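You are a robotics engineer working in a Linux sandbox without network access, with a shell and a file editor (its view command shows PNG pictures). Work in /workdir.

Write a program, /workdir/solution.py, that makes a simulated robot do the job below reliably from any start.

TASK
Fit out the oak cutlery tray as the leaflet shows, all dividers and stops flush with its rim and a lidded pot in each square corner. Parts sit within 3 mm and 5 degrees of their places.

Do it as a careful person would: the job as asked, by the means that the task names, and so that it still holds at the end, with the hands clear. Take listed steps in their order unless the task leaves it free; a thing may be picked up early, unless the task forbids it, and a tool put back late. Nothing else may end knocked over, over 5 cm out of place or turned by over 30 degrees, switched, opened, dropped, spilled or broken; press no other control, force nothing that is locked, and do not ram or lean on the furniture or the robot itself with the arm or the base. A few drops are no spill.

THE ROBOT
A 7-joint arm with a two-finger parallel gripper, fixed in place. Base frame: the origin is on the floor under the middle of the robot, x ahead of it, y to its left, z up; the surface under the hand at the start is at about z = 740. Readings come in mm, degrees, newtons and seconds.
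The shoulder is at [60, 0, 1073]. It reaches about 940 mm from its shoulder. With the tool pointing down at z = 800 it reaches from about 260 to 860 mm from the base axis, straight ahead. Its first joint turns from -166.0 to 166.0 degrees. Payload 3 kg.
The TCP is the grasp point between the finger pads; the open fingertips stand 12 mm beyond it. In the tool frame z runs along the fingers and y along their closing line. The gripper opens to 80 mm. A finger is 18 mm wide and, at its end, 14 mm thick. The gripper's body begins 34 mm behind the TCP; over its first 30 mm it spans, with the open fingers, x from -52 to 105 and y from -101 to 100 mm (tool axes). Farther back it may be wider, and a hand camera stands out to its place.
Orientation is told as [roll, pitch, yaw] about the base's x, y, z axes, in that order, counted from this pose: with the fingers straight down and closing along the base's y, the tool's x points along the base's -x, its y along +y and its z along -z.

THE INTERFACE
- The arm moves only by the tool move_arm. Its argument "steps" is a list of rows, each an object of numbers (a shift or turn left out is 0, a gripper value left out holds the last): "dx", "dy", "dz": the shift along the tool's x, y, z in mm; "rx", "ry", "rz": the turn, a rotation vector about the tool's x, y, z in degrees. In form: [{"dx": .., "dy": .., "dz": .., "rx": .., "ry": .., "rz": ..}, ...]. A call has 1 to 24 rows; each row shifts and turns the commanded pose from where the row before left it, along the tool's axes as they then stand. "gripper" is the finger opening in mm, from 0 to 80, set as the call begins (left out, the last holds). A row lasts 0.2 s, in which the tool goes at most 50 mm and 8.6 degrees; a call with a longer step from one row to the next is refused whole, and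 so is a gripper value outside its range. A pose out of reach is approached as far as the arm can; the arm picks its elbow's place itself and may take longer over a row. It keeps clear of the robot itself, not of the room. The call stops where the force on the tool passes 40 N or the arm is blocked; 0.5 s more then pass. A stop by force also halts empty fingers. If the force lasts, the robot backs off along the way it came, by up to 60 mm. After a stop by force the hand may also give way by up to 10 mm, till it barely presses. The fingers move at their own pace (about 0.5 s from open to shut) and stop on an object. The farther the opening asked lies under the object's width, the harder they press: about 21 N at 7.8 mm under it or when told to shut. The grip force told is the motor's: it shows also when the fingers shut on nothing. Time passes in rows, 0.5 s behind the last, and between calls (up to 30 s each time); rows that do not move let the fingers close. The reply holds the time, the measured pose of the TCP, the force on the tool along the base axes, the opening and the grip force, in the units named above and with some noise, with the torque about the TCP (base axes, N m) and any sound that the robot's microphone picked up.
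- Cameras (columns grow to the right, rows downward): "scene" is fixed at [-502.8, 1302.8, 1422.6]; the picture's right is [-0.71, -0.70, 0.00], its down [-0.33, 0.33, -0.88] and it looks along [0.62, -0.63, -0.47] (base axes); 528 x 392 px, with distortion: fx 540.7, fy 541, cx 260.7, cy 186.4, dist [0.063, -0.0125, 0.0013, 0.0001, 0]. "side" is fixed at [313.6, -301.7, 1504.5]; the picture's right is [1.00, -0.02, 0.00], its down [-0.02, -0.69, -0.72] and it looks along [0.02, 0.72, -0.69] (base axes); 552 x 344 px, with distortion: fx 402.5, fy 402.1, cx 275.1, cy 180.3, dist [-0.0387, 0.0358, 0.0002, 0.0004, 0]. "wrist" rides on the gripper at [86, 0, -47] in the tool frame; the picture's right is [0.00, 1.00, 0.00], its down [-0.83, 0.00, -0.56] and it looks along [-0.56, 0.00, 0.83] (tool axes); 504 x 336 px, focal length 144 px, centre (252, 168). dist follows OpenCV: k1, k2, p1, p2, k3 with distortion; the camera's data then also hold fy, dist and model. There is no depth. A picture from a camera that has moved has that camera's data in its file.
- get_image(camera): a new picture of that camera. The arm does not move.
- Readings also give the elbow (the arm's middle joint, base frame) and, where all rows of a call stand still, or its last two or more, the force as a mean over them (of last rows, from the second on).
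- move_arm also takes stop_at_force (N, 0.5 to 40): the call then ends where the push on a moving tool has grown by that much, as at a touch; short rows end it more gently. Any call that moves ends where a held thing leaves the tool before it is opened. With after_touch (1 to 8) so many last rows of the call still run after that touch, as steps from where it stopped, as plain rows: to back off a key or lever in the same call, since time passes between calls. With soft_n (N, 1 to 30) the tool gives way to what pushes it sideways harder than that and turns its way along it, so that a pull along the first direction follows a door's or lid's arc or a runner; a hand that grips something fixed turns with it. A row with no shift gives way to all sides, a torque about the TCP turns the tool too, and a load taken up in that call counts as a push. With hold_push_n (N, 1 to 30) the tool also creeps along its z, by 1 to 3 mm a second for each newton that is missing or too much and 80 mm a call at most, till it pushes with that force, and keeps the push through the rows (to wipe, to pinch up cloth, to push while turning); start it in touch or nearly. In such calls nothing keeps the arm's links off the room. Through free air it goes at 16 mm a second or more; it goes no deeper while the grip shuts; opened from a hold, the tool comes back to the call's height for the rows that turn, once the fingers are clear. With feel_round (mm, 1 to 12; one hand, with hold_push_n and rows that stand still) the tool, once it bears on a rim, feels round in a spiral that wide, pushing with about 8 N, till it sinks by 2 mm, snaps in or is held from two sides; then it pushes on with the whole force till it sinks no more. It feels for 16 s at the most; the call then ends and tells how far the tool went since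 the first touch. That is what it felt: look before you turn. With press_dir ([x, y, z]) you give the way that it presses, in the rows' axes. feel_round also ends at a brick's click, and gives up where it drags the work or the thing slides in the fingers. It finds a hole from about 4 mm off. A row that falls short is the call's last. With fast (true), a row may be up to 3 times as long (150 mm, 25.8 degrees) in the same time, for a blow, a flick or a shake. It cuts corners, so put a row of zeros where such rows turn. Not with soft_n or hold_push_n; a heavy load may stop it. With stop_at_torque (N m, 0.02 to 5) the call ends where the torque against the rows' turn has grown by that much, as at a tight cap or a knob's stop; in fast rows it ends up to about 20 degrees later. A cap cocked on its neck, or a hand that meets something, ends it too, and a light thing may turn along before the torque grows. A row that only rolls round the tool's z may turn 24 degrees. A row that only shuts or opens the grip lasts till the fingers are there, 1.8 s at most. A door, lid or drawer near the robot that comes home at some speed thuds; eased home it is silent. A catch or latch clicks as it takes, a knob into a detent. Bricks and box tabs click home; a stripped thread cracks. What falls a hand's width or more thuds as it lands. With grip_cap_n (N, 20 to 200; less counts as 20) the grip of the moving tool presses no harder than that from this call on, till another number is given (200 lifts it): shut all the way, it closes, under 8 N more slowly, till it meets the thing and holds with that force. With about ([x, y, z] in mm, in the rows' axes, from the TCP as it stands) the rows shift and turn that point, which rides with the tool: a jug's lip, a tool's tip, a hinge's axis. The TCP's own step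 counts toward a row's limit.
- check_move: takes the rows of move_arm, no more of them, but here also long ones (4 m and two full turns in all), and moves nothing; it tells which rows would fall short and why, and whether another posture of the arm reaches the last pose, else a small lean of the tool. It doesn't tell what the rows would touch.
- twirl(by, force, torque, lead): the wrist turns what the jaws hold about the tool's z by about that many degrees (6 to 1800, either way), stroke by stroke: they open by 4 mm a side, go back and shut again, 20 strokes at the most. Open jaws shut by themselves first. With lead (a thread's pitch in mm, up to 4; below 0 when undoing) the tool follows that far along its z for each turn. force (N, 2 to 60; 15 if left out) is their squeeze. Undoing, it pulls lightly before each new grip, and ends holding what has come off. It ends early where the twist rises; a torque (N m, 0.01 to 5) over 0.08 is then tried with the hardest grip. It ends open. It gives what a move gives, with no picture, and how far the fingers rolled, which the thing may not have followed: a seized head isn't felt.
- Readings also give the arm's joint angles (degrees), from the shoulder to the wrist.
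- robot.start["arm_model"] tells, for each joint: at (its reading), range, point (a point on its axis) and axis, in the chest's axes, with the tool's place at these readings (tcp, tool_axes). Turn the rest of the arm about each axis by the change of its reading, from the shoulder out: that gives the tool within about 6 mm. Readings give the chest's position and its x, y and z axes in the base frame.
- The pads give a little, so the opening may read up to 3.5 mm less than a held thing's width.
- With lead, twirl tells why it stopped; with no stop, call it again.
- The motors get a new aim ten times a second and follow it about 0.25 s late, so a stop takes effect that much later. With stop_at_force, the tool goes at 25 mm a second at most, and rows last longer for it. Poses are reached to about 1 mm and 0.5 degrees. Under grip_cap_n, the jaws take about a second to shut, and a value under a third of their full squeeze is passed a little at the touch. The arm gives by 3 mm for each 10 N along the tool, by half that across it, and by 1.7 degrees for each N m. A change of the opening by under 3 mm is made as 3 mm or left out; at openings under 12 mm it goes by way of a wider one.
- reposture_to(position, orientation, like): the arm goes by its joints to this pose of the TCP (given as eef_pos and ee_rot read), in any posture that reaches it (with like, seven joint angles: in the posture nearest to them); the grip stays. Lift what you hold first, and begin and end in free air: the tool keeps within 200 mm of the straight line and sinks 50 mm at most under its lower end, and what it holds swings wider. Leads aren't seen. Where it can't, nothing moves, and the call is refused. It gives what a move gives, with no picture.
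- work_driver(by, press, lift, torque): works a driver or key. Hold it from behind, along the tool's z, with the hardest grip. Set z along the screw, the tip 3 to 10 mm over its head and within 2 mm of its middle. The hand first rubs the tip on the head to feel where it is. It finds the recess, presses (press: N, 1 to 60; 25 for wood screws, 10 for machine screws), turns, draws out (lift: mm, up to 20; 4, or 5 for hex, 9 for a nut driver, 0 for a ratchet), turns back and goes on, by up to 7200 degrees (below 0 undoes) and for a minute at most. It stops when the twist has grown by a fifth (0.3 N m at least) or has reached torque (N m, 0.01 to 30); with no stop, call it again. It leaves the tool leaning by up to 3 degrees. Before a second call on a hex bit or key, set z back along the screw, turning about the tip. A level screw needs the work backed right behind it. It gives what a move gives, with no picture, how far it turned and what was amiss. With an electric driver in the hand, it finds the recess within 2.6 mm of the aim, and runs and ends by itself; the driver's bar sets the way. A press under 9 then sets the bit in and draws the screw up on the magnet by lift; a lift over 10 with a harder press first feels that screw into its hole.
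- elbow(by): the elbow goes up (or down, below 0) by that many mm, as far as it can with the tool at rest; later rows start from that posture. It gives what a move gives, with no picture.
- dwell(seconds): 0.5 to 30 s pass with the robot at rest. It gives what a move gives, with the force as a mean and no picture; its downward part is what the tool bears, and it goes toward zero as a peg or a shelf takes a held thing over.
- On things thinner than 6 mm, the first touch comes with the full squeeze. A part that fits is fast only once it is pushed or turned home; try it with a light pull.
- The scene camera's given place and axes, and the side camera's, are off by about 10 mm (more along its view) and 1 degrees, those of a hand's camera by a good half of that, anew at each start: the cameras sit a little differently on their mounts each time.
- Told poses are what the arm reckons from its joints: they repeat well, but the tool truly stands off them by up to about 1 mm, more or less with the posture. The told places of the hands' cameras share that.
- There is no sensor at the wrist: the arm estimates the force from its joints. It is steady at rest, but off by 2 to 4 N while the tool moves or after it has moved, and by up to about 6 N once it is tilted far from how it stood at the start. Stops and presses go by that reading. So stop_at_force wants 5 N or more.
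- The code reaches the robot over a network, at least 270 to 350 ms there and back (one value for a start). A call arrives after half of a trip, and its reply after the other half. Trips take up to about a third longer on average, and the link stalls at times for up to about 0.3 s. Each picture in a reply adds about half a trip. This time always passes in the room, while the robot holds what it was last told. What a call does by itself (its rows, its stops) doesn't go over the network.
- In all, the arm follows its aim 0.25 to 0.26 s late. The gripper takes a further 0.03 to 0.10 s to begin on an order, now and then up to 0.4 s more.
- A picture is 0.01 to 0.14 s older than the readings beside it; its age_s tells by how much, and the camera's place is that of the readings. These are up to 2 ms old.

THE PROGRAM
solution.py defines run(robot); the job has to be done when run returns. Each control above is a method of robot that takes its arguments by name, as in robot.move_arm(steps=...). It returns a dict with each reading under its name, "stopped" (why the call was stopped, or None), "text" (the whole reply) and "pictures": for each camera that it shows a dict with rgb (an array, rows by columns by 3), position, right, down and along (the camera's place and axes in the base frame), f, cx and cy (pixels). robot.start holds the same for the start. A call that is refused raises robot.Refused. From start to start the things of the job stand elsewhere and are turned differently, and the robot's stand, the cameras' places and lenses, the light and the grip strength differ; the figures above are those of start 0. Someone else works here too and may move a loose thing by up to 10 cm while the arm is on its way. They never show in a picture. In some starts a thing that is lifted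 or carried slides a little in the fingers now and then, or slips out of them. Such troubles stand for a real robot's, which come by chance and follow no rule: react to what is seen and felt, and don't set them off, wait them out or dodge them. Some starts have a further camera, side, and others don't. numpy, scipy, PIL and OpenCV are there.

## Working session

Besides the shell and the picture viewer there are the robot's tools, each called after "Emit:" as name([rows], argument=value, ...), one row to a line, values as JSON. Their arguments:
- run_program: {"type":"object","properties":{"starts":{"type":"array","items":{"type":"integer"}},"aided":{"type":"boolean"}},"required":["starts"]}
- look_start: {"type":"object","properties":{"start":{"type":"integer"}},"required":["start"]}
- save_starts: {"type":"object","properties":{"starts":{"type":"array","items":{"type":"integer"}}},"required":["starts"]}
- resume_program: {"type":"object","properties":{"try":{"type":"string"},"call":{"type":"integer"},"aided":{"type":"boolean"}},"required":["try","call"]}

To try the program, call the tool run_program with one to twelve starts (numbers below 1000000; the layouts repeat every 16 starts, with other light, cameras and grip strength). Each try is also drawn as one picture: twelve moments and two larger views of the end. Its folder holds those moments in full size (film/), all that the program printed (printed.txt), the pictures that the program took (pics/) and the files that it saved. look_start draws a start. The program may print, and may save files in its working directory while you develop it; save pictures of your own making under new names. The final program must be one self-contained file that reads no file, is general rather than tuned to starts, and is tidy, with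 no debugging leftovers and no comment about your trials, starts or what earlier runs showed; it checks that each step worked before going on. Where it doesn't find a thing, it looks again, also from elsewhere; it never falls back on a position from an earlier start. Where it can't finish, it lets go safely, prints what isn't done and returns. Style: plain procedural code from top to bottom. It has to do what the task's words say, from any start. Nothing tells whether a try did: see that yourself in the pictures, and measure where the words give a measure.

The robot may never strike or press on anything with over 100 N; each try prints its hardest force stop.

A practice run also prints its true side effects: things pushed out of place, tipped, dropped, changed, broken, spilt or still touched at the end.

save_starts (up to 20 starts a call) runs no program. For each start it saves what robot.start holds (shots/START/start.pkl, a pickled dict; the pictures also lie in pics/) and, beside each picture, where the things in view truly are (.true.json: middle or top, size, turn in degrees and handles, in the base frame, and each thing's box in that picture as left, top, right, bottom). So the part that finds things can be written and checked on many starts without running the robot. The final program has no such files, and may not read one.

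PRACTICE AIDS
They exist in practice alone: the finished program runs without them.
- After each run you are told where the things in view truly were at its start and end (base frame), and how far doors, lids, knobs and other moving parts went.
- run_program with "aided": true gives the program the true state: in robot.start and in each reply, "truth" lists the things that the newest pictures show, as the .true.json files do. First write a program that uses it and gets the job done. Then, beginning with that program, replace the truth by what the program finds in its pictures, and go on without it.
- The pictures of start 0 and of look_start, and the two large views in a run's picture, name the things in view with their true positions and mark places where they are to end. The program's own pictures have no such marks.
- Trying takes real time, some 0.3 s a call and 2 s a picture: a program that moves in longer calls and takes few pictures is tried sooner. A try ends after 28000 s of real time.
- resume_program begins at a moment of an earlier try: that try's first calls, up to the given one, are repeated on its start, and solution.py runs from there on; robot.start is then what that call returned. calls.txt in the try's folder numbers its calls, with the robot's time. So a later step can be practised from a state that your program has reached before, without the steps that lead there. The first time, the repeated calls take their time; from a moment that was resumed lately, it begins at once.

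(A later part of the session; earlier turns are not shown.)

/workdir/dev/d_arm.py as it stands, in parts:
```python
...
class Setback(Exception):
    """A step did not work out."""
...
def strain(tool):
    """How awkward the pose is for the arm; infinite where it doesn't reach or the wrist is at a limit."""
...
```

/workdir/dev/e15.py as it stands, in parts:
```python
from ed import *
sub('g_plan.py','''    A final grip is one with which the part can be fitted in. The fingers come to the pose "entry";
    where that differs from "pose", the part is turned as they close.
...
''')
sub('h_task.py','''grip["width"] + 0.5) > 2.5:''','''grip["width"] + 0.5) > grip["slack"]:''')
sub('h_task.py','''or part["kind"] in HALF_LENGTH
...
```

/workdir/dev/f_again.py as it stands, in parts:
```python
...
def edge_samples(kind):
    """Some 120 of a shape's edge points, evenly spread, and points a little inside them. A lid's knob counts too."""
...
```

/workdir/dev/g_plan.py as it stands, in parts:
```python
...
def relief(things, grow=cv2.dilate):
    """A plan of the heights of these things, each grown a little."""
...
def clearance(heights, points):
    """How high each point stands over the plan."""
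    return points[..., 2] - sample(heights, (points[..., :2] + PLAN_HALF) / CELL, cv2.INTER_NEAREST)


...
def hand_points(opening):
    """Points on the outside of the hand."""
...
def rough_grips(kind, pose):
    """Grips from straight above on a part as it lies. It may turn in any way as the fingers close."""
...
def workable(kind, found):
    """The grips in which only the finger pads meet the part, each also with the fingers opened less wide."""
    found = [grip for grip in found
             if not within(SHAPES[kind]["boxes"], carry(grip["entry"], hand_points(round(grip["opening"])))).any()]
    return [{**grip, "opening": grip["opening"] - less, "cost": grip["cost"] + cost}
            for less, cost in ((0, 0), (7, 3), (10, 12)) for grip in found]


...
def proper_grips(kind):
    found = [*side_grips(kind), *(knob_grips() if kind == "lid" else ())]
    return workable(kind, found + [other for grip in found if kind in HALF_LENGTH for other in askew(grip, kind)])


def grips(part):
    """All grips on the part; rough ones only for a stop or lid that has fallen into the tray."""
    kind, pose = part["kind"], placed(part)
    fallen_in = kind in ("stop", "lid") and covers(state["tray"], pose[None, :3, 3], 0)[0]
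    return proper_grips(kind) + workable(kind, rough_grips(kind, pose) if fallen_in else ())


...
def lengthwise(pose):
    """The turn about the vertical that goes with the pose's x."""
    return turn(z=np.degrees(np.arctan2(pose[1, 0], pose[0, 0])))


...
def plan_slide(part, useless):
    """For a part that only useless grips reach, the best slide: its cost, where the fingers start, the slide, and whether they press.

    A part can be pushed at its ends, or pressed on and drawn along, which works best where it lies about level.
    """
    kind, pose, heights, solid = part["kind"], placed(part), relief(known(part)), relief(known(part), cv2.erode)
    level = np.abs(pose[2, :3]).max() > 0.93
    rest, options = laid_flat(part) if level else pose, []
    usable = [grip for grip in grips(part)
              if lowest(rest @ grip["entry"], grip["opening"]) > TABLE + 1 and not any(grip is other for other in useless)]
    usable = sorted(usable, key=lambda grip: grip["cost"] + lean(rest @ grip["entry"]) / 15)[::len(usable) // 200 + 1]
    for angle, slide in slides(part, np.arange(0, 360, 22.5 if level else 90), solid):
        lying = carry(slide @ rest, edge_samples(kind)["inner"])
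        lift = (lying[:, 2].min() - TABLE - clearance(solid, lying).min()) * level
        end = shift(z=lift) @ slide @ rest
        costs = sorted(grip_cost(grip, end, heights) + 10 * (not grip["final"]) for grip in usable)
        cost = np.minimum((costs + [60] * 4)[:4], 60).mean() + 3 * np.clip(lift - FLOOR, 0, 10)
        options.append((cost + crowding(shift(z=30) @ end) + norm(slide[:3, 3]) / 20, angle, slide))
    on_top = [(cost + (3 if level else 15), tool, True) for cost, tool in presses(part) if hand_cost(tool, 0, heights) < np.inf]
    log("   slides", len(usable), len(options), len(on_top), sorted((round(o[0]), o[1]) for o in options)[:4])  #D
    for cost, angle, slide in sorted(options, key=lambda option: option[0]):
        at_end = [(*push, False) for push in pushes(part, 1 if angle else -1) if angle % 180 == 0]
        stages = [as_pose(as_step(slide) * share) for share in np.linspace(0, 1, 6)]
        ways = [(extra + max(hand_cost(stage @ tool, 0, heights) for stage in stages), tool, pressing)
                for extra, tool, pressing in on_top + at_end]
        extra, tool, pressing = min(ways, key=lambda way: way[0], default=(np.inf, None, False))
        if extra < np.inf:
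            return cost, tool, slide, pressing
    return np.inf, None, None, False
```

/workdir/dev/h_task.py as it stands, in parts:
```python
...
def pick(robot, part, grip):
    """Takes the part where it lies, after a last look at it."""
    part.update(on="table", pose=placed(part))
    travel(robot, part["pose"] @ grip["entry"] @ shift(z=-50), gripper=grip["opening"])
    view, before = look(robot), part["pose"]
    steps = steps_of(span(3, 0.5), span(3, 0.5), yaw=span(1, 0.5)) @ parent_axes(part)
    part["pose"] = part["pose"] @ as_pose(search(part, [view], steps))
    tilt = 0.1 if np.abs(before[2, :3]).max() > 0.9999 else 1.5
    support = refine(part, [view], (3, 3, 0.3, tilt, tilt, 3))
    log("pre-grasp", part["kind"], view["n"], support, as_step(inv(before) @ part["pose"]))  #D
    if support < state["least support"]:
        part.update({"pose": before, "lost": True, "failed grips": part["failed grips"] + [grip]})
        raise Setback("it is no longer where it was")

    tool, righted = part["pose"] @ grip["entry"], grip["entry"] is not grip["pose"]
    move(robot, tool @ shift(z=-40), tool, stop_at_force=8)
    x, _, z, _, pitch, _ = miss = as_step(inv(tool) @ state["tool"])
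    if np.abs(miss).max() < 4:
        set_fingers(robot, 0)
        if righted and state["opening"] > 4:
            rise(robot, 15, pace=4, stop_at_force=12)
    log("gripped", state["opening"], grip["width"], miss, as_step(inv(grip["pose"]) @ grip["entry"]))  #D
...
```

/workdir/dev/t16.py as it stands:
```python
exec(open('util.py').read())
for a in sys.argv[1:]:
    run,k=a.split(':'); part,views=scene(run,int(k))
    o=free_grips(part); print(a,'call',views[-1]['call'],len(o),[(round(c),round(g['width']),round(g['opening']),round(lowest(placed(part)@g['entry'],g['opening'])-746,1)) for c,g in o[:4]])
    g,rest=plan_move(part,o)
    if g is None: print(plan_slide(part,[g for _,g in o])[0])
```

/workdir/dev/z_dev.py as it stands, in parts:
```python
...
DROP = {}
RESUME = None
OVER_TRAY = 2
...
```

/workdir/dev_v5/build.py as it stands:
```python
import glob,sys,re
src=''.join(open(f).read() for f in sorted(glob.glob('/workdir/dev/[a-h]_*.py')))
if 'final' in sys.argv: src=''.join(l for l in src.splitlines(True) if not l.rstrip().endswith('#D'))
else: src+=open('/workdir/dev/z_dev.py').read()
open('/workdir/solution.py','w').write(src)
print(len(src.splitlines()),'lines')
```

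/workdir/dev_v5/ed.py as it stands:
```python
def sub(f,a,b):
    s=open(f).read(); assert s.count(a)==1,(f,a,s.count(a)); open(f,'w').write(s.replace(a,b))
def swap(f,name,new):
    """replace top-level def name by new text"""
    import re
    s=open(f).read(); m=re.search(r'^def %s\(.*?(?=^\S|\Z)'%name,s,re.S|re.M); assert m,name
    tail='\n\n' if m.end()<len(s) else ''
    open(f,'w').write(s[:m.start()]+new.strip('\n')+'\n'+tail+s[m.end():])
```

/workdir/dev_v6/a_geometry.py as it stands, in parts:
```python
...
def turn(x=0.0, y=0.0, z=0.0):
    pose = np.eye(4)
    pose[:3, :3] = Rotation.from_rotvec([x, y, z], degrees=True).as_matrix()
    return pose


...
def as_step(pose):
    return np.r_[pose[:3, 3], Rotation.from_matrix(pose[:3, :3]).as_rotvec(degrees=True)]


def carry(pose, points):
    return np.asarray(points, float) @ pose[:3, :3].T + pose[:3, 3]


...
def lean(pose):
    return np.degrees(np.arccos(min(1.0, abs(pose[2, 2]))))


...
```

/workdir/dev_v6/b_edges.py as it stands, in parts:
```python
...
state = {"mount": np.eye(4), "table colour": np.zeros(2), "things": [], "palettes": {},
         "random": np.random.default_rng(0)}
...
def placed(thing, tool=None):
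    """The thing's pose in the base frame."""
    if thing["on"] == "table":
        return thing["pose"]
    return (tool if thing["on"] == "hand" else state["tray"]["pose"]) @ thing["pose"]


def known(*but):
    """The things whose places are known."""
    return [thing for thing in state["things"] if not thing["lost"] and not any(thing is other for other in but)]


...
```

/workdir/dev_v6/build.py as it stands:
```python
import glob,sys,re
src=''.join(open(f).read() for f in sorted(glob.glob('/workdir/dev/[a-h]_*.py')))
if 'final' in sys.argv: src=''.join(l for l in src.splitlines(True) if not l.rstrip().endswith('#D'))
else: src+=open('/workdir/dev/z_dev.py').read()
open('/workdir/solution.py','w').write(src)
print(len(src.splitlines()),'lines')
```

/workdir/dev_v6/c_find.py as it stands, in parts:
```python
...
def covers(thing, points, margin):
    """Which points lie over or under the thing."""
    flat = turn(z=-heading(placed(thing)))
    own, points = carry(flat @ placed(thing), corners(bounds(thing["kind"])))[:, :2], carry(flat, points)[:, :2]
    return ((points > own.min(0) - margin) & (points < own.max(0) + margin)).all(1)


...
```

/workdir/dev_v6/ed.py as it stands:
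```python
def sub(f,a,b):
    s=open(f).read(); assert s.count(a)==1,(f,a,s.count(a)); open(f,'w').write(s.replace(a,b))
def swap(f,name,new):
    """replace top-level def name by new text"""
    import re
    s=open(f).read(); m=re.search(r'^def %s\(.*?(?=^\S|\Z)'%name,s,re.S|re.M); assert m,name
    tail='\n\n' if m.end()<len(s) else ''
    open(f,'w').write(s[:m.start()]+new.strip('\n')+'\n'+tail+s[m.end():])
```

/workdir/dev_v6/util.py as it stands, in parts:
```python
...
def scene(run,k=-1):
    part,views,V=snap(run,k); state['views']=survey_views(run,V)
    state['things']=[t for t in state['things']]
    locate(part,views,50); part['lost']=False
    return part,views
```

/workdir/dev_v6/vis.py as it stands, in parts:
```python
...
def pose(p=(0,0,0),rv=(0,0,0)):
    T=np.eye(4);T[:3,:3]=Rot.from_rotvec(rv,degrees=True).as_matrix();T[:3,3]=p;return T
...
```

```bash
cd /workdir/dev; cat > t17.py <<'E'
exec(open('util.py').read())
for a in sys.argv[1:]:
    run,k=a.split(':'); part,views=scene(run,int(k)); pose=placed(part); kind=part['kind']
    print(as_step(inv(state['tray']['pose'])@pose),lean(pose))
    for yaw in (0, 90):
        axes = pose[:3, :3].T @ (lengthwise(pose) @ turn(z=yaw))[:3, :3]
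        x, y, z = (edge_samples(kind)["point"] @ axes).T
        between = np.abs(x - x.mean()) < 12
        low, high = y[between].min(), y[between].max()
        print(yaw,high-low,z[between & (y < low + 1)]-z.min(), z[between & (y > high - 1)]-z.min(), z.min()+pose[2,3]-746)
    print(len(list(rough_grips(kind,pose))),len(workable(kind,rough_grips(kind,pose))))
    heights=relief(known(part))
    for g in workable(kind,rough_grips(kind,pose))[-12:]:
        tool=pose@g['entry'];P=hand_points(round(g['opening'])); c=clearance(heights,carry(tool,P))
        print(round(c.min(),1),P[c.argmin()],g['opening'],round(strain(tool),1))
E
OMP_NUM_THREADS=1 python3 t17.py 025_start58:3 025_start58:5 | cut -c1-200
```

```text
   locate [0.13] 0.60 [[0.13 0.60] [0.09 0.48] [0.08 0.61] [0.08 0.59] [0.06 0.41] [0.06 0.33] [0.06 0.40] [0.06 0.30]]
[  -0.22    4.48   32.23 -103.9  -106.9   -33.02] 36.842068688495964
0 56.13894059393739 [15.21 18.2  21.2  24.19 27.19 30.18  7.45 10.44 13.44 16.44 19.43 22.43] [17.85 20.85 23.84 26.84 29.84 32.83 10.1  13.09 16.09 19.08 22.08 25.07] -1.7379791632438355
90 48.37969704709202 [34.48 34.35 34.22 34.09 33.96] [ 5.15  5.02  4.89  4.76  4.63 14.   13.87 13.74 13.62 13.49] -1.7379791632438355
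32 96
-40.5 [-9. 30. 12.] 60.138940593937406 1.3
-39.5 [-9. 30. 12.] 60.138940593937406 1.3
-38.5 [-9. 30. 12.] 60.138940593937406 1.3
-37.5 [-9. 30. 12.] 60.138940593937406 1.3
-14.2 [-12.  55. -18.] 52.37969704709202 2.3
-13.2 [-12.  55. -18.] 52.37969704709202 2.3
-12.2 [-12.  55. -18.] 52.37969704709202 2.3
-11.2 [-12.  55. -18.] 52.37969704709202 2.3
-10.2 [-12.  55. -18.] 52.37969704709202 2.3
-9.2 [-12.  55. -18.] 52.37969704709202 2.3
-8.2 [-12.  55. -18.] 52.37969704709202 2.3
-7.2 [-12.  55. -18.] 52.37969704709202 2.3
   locate [0.14] 0.60 [[0.14 0.60] [0.10 0.62] [0.09 0.54] [0.05 0.30] [0.05 0.45] [0.05 0.37] [0.05 0.34] [0.05 0.38]]
[   0.07    1.8    32.26 -105.52 -107.53  -32.57] 35.39767333401358
0 56.10181963264647 [14.92 17.82 20.71 23.61 26.5  29.4   7.21 10.1  13.   15.89 18.79 21.68] [17.1  19.99 22.89 25.78 28.68 31.57  9.38 12.28 15.17 18.07 20.96 23.86] -1.1213424815417739
90 48.95298933420693 [33.07 32.98 32.89 32.8  32.71] [ 4.93  4.84  4.75  4.66  4.57 13.79 13.7  13.61 13.52 13.43] -1.1213424815417739
32 96
-39.9 [-9. 30. 12.] 60.10181963264647 1.3
-38.9 [-9. 30. 12.] 60.10181963264647 1.3
-37.9 [-9. 30. 12.] 60.10181963264647 1.3
-36.9 [-9. 30. 12.] 60.10181963264647 1.3
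-13.6 [-12.   55.5 -18. ] 52.95298933420693 2.4
-12.6 [-12.   55.5 -18. ] 52.95298933420693 2.4
-11.6 [-12.   55.5 -18. ] 52.95298933420693 2.4
-10.6 [-12.   55.5 -18. ] 52.95298933420693 2.4
-9.6 [-12.   55.5 -18. ] 52.95298933420693 2.3
-8.6 [-12.   55.5 -18. ] 52.95298933420693 2.3
-7.6 [-12.   55.5 -18. ] 52.95298933420693 2.3
-6.6 [-12.   55.5 -18. ] 52.95298933420693 2.3
```

```bash
cd /workdir/dev; python3 - <<'E'
from ed import *
sub('g_plan.py','[::len(usable) // 200 + 1]','[::len(usable) // 300 * 2 + 1]')
sub('z_dev.py','RESUME = None','RESUME = ("025_start58", 3)')
E
OMP_NUM_THREADS=1 python3 t16.py 025_start58:3 025_start58:5 | cut -c1-200; python3 build.py
```

```text
   locate [0.13] 0.60 [[0.13 0.60] [0.09 0.48] [0.08 0.61] [0.08 0.59] [0.06 0.41] [0.06 0.33] [0.06 0.40] [0.06 0.30]]
025_start58:3 call 515 0 []
   detour 0 240 inf
   slides 204 11 98 [[40 180] [41 180] [41 180] [42 180]]
39.969893892167036
   locate [0.14] 0.60 [[0.14 0.60] [0.10 0.62] [0.09 0.54] [0.05 0.30] [0.05 0.45] [0.05 0.37] [0.05 0.34] [0.05 0.38]]
025_start58:5 call 557 0 []
   detour 0 240 inf
   slides 204 10 98 [[39 180] [40 180] [40 180] [41 180]]
38.882650187642454
1979 lines
```

Emit:
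resume_program(try="025_start58", call=515, aided=true)

```text
start 58: the program ran to its end; ended at 1304 s after 141 calls; force stops 0; side effects: none; picture: runs/026_start58/film.png
truly, at the start (base frame, mm): cross divider middle [521.0, -75.0, 766.0], turned 0.0 degrees; housed divider middle [492.0, 468.0, 766.0], turned -90.0 degrees; plain divider middle [492.0, 375.0, 766.0], turned -90.0 degrees; plain divider middle [492.0, 515.0, 766.0], turned -90.0 degrees; housed divider middle [492.0, 422.0, 766.0], turned -90.0 degrees; lane stop middle [370.0, -150.0, 766.0], turned -90.0 degrees; walnut pot middle [605.0, -186.0, 768.0], turned -141.0 degrees; pot lid middle [442.0, -157.0, 753.0], turned -18.0 degrees; lane stop middle [370.0, -245.0, 766.0], turned -90.0 degrees; walnut pot middle [428.0, -349.0, 768.0], turned 90.0 degrees; pot lid middle [586.0, -293.0, 753.0], turned 62.0 degrees; oak cutlery tray middle [505.0, 150.0, 765.0], turned -90.0 degrees
truly, at the end (base frame, mm): cross divider middle [574.0, 150.0, 768.0], turned 90.0 degrees; housed divider middle [505.0, 248.0, 768.0], turned -90.0 degrees; plain divider middle [506.0, 183.0, 768.0], turned -90.0 degrees; plain divider middle [505.0, 117.0, 768.0], turned -90.0 degrees; housed divider middle [506.0, 51.0, 768.0], turned -90.0 degrees; lane stop middle [470.0, 282.0, 768.0], turned -90.0 degrees; walnut pot middle [607.0, 281.0, 774.0], turned 0.0 degrees; pot lid middle [608.0, 280.0, 808.0], turned -90.0 degrees; lane stop middle [471.0, 18.0, 768.0], turned 90.0 degrees; walnut pot middle [607.0, 18.0, 774.0], turned 90.0 degrees; pot lid middle [586.0, -293.0, 753.0], turned 62.0 degrees; oak cutlery tray middle [506.0, 150.0, 765.0], turned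 -90.0 degrees; leaflet middle [839.0, 181.0, 873.0], turned -93.0 degrees
True
```

```bash
cd /workdir/dev; grep -v 'fits\|locate\|  tray\|settle' /workdir/runs/026_start58/dev.txt | cut -c1-190; python3 - <<'E'
from ed import *
sub('z_dev.py','RESUME = ("025_start58", 3)','RESUME = ("025_start56", 5)')
E
python3 build.py
```

```text
984s c0 stopped:  [-0.40 -0.20 -0.10] [537.50 159.00 913.00]
1017s c16 again lid 1 [504.33 151.33 772.28 179.71 -0.14 -2.05]
1017s c16 found True [510.55 150.37 771.38 -169.02 -1.46 -55.69] up -0.80 [pot lid [-0.42 0.12 -0.73] 0.00 145]
1017s c16 plan lid 0 []
1017s c16    detour 0 240 inf
1017s c16    slides 204 11 98 [[40 180] [41 180] [41 180] [42 180]]
1017s c16 slide [-1.08 48.52 39.93 127.57 -126.99 0.00] [0.09 -20.00 0.00] False
1039s c19    down False [0.47 0.43 0.03 -0.10 0.10 -0.38] [-1.30 -1.70 -0.10]
1042s c21    slid [0.87 1.04 -0.37 -0.20 0.10 -0.38] [-0.80 -0.30 0.80]
1061s c29 unwound [3.30 -30.40 16.20 132.40 8.40 77.00 -37.50]
1078s c38 again lid 5 [493.85 151.11 771.38 -169.02 -1.46 -55.69]
1078s c38 found True [495.21 150.05 771.51 -168.75 -2.37 -56.10] up -0.80 [pot lid [-1.14 0.36 -0.90] 1.00 145]
1078s c38 plan lid 36 []
1078s c38    detour 28 240 93.13 [-0.95 0.15 10.85 -30.32 -27.37 87.22] 48.41 [312.66 68.04 26.05 -166.10 -21.79 -52.37] 0.00 72.13 2.39 31.88
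1094s c41 pre-grasp lid 9 0.66 [-0.36 -0.52 0.26 -1.72 -1.93 0.26]
1099s c43 gripped 36.10 48.41 [0.56 -0.31 0.06 -0.17 0.12 -0.20] [0.00 -0.00 0.00 0.00 -0.00 0.00]
1121s c56 set down [0.34 -0.29 0.04 0.12 -0.12 0.14] [-0.40 -0.90 1.70]
1150s c71 again lid 13 [574.06 -162.66 766.21 122.36 -94.07 38.60]
1150s c71 found True [574.53 -164.94 765.90 121.81 -95.33 40.49] up -0.81 [pot lid [-0.77 0.29 -1.11] -76.00 145]
1150s c71 plan lid 72 []
1150s c71    detour 96 240 34.28 [5.84 0.00 8.04 109.58 -0.00 -142.80] 56.00 [331.29 63.46 26.36 -20.95 -78.03 -24.97] 39.63 -56.92 25.00 78.86
1170s c75 pre-grasp lid 17 0.54 [-0.49 0.36 0.29 0.04 0.16 -0.56]
1176s c77 gripped 55.90 56.00 [-0.09 -0.22 0.35 -0.08 -0.20 -0.27] [0.00 0.00 0.00 0.00 0.00 0.00]
1203s c91 set down [0.26 0.28 0.25 -0.17 0.11 -0.21] [1.50 0.40 0.50]
1235s c107 again lid 21 [569.48 -181.05 766.66 -81.30 -46.95 -97.25]
1235s c107 found True [559.80 -196.74 740.47 0.32 0.78 -121.73] up 1.00 [pot lid [-0.82 -0.10 -0.72] -122.00 0]
1235s c107 plan lid 408 [-3 -3 -2 -2 -2 -2 -2 -2]
1252s c111 pre-grasp lid 25 0.55 [-0.05 0.04 -0.22 0.01 -0.07 0.74]
1258s c113 gripped 13.00 13.00 [0.71 -0.34 0.45 -0.07 0.15 -0.10] [0.00 0.00 0.00 0.00 0.00 -0.00]
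1274s c124    pot [-0.26 -0.15 0.04 0.07 -0.03 0.10]
1274s c124 hover lid 28 0.70 [0.21 -0.13 -0.24 0.57 -0.34 -0.68] 0.00 0
1285s c132 down 29 0.67 [-0.90 -0.20 1.00] -1.00 [-0.21 -0.22 -0.36 -0.37]
1303s c141 seated lid 31 [0.74 0.69] [0.69 0.79 0.67 0.76] True
1979 lines
```

Emit:
resume_program(try="025_start56", call=501, aided=true)

```text
start 56: the program ran to its end; ended at 1403 s after 160 calls; force stops 0; side effects: none; picture: runs/027_start56/film.png
truly, at the start (base frame, mm): cross divider middle [492.0, 315.0, 766.0], turned 45.0 degrees; housed divider middle [87.0, 679.0, 766.0], turned -45.0 degrees; plain divider middle [153.0, 613.0, 766.0], turned -45.0 degrees; plain divider middle [54.0, 712.0, 766.0], turned -45.0 degrees; housed divider middle [120.0, 646.0, 766.0], turned -45.0 degrees; lane stop middle [438.0, 156.0, 766.0], turned -45.0 degrees; walnut pot middle [518.0, 218.0, 768.0], turned 48.0 degrees; pot lid middle [647.0, 109.0, 753.0], turned -119.0 degrees; lane stop middle [506.0, 88.0, 766.0], turned -45.0 degrees; walnut pot middle [737.0, 261.0, 768.0], turned -17.0 degrees; pot lid middle [552.0, 139.0, 753.0], turned -47.0 degrees
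truly, at the end (base frame, mm): cross divider middle [370.0, 511.0, 768.0], turned 135.0 degrees; housed divider middle [252.0, 532.0, 768.0], turned -45.0 degrees; plain divider middle [299.0, 486.0, 768.0], turned -45.0 degrees; plain divider middle [345.0, 440.0, 768.0], turned -45.0 degrees; housed divider middle [391.0, 393.0, 768.0], turned -45.0 degrees; lane stop middle [203.0, 531.0, 768.0], turned -45.0 degrees; walnut pot middle [145.0, 612.0, 768.0], turned -165.0 degrees; pot lid middle [647.0, 109.0, 753.0], turned -119.0 degrees; lane stop middle [390.0, 345.0, 768.0], turned -45.0 degrees; walnut pot middle [737.0, 261.0, 768.0], turned -17.0 degrees; pot lid middle [552.0, 139.0, 753.0], turned -47.0 degrees; oak cutlery tray middle [322.0, 463.0, 765.0], turned -45.0 degrees; leaflet middle [558.0, 676.0, 873.0], turned -42.0 degrees
lane stop: it is no longer where it was
lane stop: it is no longer where it was
True
```

```bash
cd /workdir/dev; grep -v 'fits\|locate\|  tray\|settle' /workdir/runs/027_start56/dev.txt | cut -c1-160 | head -40; grep 'pre-grasp' /workdir/runs/025_start56/dev.txt | tail -4;  grep ' tray [0-9]' /workdir/runs/025_start56/dev.txt | head -1
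```

```text
1013s c0 stopped:  [-0.40 -1.00 1.90] [413.20 371.70 913.20]
1047s c16 again stop 1 [402.65 332.55 778.73 -101.16 41.47 100.40]
1047s c16 found True [342.35 337.34 749.31 -39.41 97.94 -101.75] up 0.05 [lane stop [1.04 -0.88 -0.38] 45.00 90]
1047s c16 plan stop 0 []
1047s c16    detour 0 2 inf
1047s c16    slides 70 14 13 [[25 157.50] [25 157.50] [25 180.00] [25 180.00]]
1047s c16 slide [125.81 -73.96 26.38 180.00 0.60 0.00] [-0.13 20.00 0.00] True
1066s c18 stopped: stopped in row 17: the force on the tool changed by as much  [0.20 0.60 0.00] [357.60 321.90 766.50]
1066s c18    down True [-0.27 0.24 -0.12 -0.10 0.00 -0.15] [0.20 0.60 0.00]
1069s c20    slid [-0.36 -0.20 0.18 0.00 0.00 -0.15] [-2.90 -3.00 6.70]
1100s c35 again stop 5 [353.50 349.04 749.31 -39.41 97.94 -101.75]
1100s c35 found True [354.96 350.80 748.61 -40.01 97.52 -102.30] up 0.05 [lane stop [1.39 -1.38 0.21] 45.00 90]
1100s c35 plan stop 30 []
1100s c35    detour 180 2 54.90 [-0.15 -10.37 22.84 -72.13 -71.18 -68.41] 64.72 [275.88 -89.21 9.23 -51.27 -51.34 79.06] 0.00 88.31 20.94 -74.83
1116s c38 pre-grasp stop 9 0.23 [0.10 -0.02 -1.01 -0.44 -0.62 -0.07]
1116s c38 SETBACK stop it is no longer where it was
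1146s c52 again stop 10 [354.96 350.80 748.61 -40.01 97.52 -102.30]
1146s c52 found True [355.41 350.89 748.74 -40.86 97.76 -103.31] up 0.05 [lane stop [1.05 -1.36 0.10] 45.00 90]
1146s c52 plan stop 30 []
1146s c52    detour 180 2 54.52 [0.06 -10.64 22.84 -71.25 -71.65 -67.57] 64.65 [275.88 -89.21 9.23 -51.27 -51.34 79.06] 0.00 87.88 20.98 -74.41
1160s c55 pre-grasp stop 14 0.33 [1.19 -0.28 -5.08 -0.62 -1.92 0.10]
1160s c55 SETBACK stop it is no longer where it was
1180s c62 unwound [30.00 -30.60 17.50 132.40 9.00 77.00 -38.30]
1197s c71 again stop 15 [355.41 350.89 748.74 -40.86 97.76 -103.31]
1197s c71 found True [355.38 350.84 749.43 -40.73 99.52 -102.02] up 0.03 [lane stop [1.15 -1.22 -0.01] 45.00 90]
1197s c71 plan stop 30 []
1197s c71    detour 180 2 53.46 [-0.04 -10.30 22.55 -70.54 -70.30 -68.71] 64.63 [275.88 -89.21 9.23 -51.27 -51.34 79.06] 0.00 87.60 22.49 -74.60
1212s c74 pre-grasp stop 19 0.38 [0.33 0.07 0.35 -0.96 -1.80 -0.47]
1217s c76 gripped 64.00 64.63 [0.15 0.65 0.28 -0.20 0.16 -0.09] [-0.00 0.00 0.00 -0.00 -0.00 -0.00]
1247s c90 set down [-0.85 -0.55 0.14 0.16 0.12 0.24] [1.20 0.00 -0.60]
1274s c105 again stop 23 [452.71 204.26 749.79 -62.37 -25.60 40.02]
1274s c105 found True [453.74 202.54 742.52 -56.21 -22.65 39.49] up 0.51 [lane stop [0.32 -0.21 0.24] -137.00 120]
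1274s c105 plan stop 48 []
1274s c105    righting 5.84 [35.05 30.96 36.67 32.59] 0.51
1274s c105 slide [295.28 -89.18 19.00 180.00 0.12 0.00] [-36.67 -0.05 0.00] False
1291s c107    down False [0.25 -0.07 0.40 0.20 -0.00 -0.05] [0.00 0.50 0.80]
1296s c109    slid [3.48 0.11 -0.50 0.30 0.20 0.05] [6.40 -6.20 -0.50]
1329s c125 again stop 27 [434.88 221.24 742.52 -56.21 -22.65 39.49]
1329s c125 found True [433.71 223.38 739.54 1.32 0.72 44.30] up 1.00 None
1329s c125 plan stop 182 [4 6 6 7 7 8 9 9]
883s c444 pre-grasp pot 97 0.56 [0.78 0.63 0.30 0.91 -0.43 -0.79]
943s c467 pre-grasp pot 102 0.51 [-1.60 0.69 0.22 0.60 1.43 -0.17]
983s c487 pre-grasp stop 106 0.25 [-0.02 0.09 -2.18 0.44 0.00 0.01]
1958s c833 pre-grasp stop 179 0.30 [0.98 0.10 -0.69 -0.01 -1.51 -0.02]
41s c21 tray 0.55 1.00 [-2.11 -4.57 2.78 0.01 -0.08 -0.31] [321.37 463.15 740.00 0.00 0.00 134.97]
```

```bash
cd /workdir/dev; python3 - <<'E'
from ed import *
sub('z_dev.py','RESUME = ("025_start56", 5)','RESUME = None')
sub('g_plan.py','''def grips(part):
    """All grips on the part; rough ones only for a stop or lid that has fallen into the tray."""
    kind, pose = part["kind"], placed(part)
    fallen_in = kind in ("stop", "lid") and covers(state["tray"], pose[None, :3, 3], 0)[0]
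    return proper_grips(kind) + workable(kind, rough_grips(kind, pose) if fallen_in else ())
''','''def fallen_in(part):
    """Whether the part is a stop or lid that has fallen into the tray."""
    return part["kind"] in ("stop", "lid") and covers(state["tray"], placed(part)[None, :3, 3], 0)[0]


def grips(part):
    kind = part["kind"]
    return proper_grips(kind) + workable(kind, rough_grips(kind, placed(part)) if fallen_in(part) else ())
''')
sub('h_task.py','''    """Takes the part where it lies, after a last look at it."""''','''    """Takes the part where it lies, after a last look at it. In the tray's shade that look may tell nothing."""''')
sub('h_task.py','''        part.update({"pose": before, "lost": True, "failed grips": part["failed grips"] + [grip]})
        raise Setback("it is no longer where it was")
''','''        part["pose"] = before
        if not fallen_in(part):
            part.update({"lost": True, "failed grips": part["failed grips"] + [grip]})
            raise Setback("it is no longer where it was")
''')
E
python3 build.py; cat > verdict.py <<'E'
"""checks the end truth of runs: usage verdict.py RUNPREFIX..."""
import sys,glob,os
print(os.listdir('/workdir/runs/025_start58'))
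E
python3 verdict.py; ls /workdir/runs/025_start58/film | head -20; cat /workdir/runs/025_start58/printed.txt | head -3
```

```text
1984 lines
['film', 'dev.txt', 'calls.txt', 'solution.py', 'snapshots.pkl', 'printed.txt', 'calls.pkl', 'pics', 'film.png']
00_0s.png
01_48s.png
02_104s.png
03_188s.png
04_296s.png
05_456s.png
06_740s.png
07_912s.png
08_1132s.png
09_1399s.png
10_1734s.png
11_2044s.png
pot: it slipped out of the fingers
pot: it slipped out of the fingers
lid: it slipped out of the fingers
```

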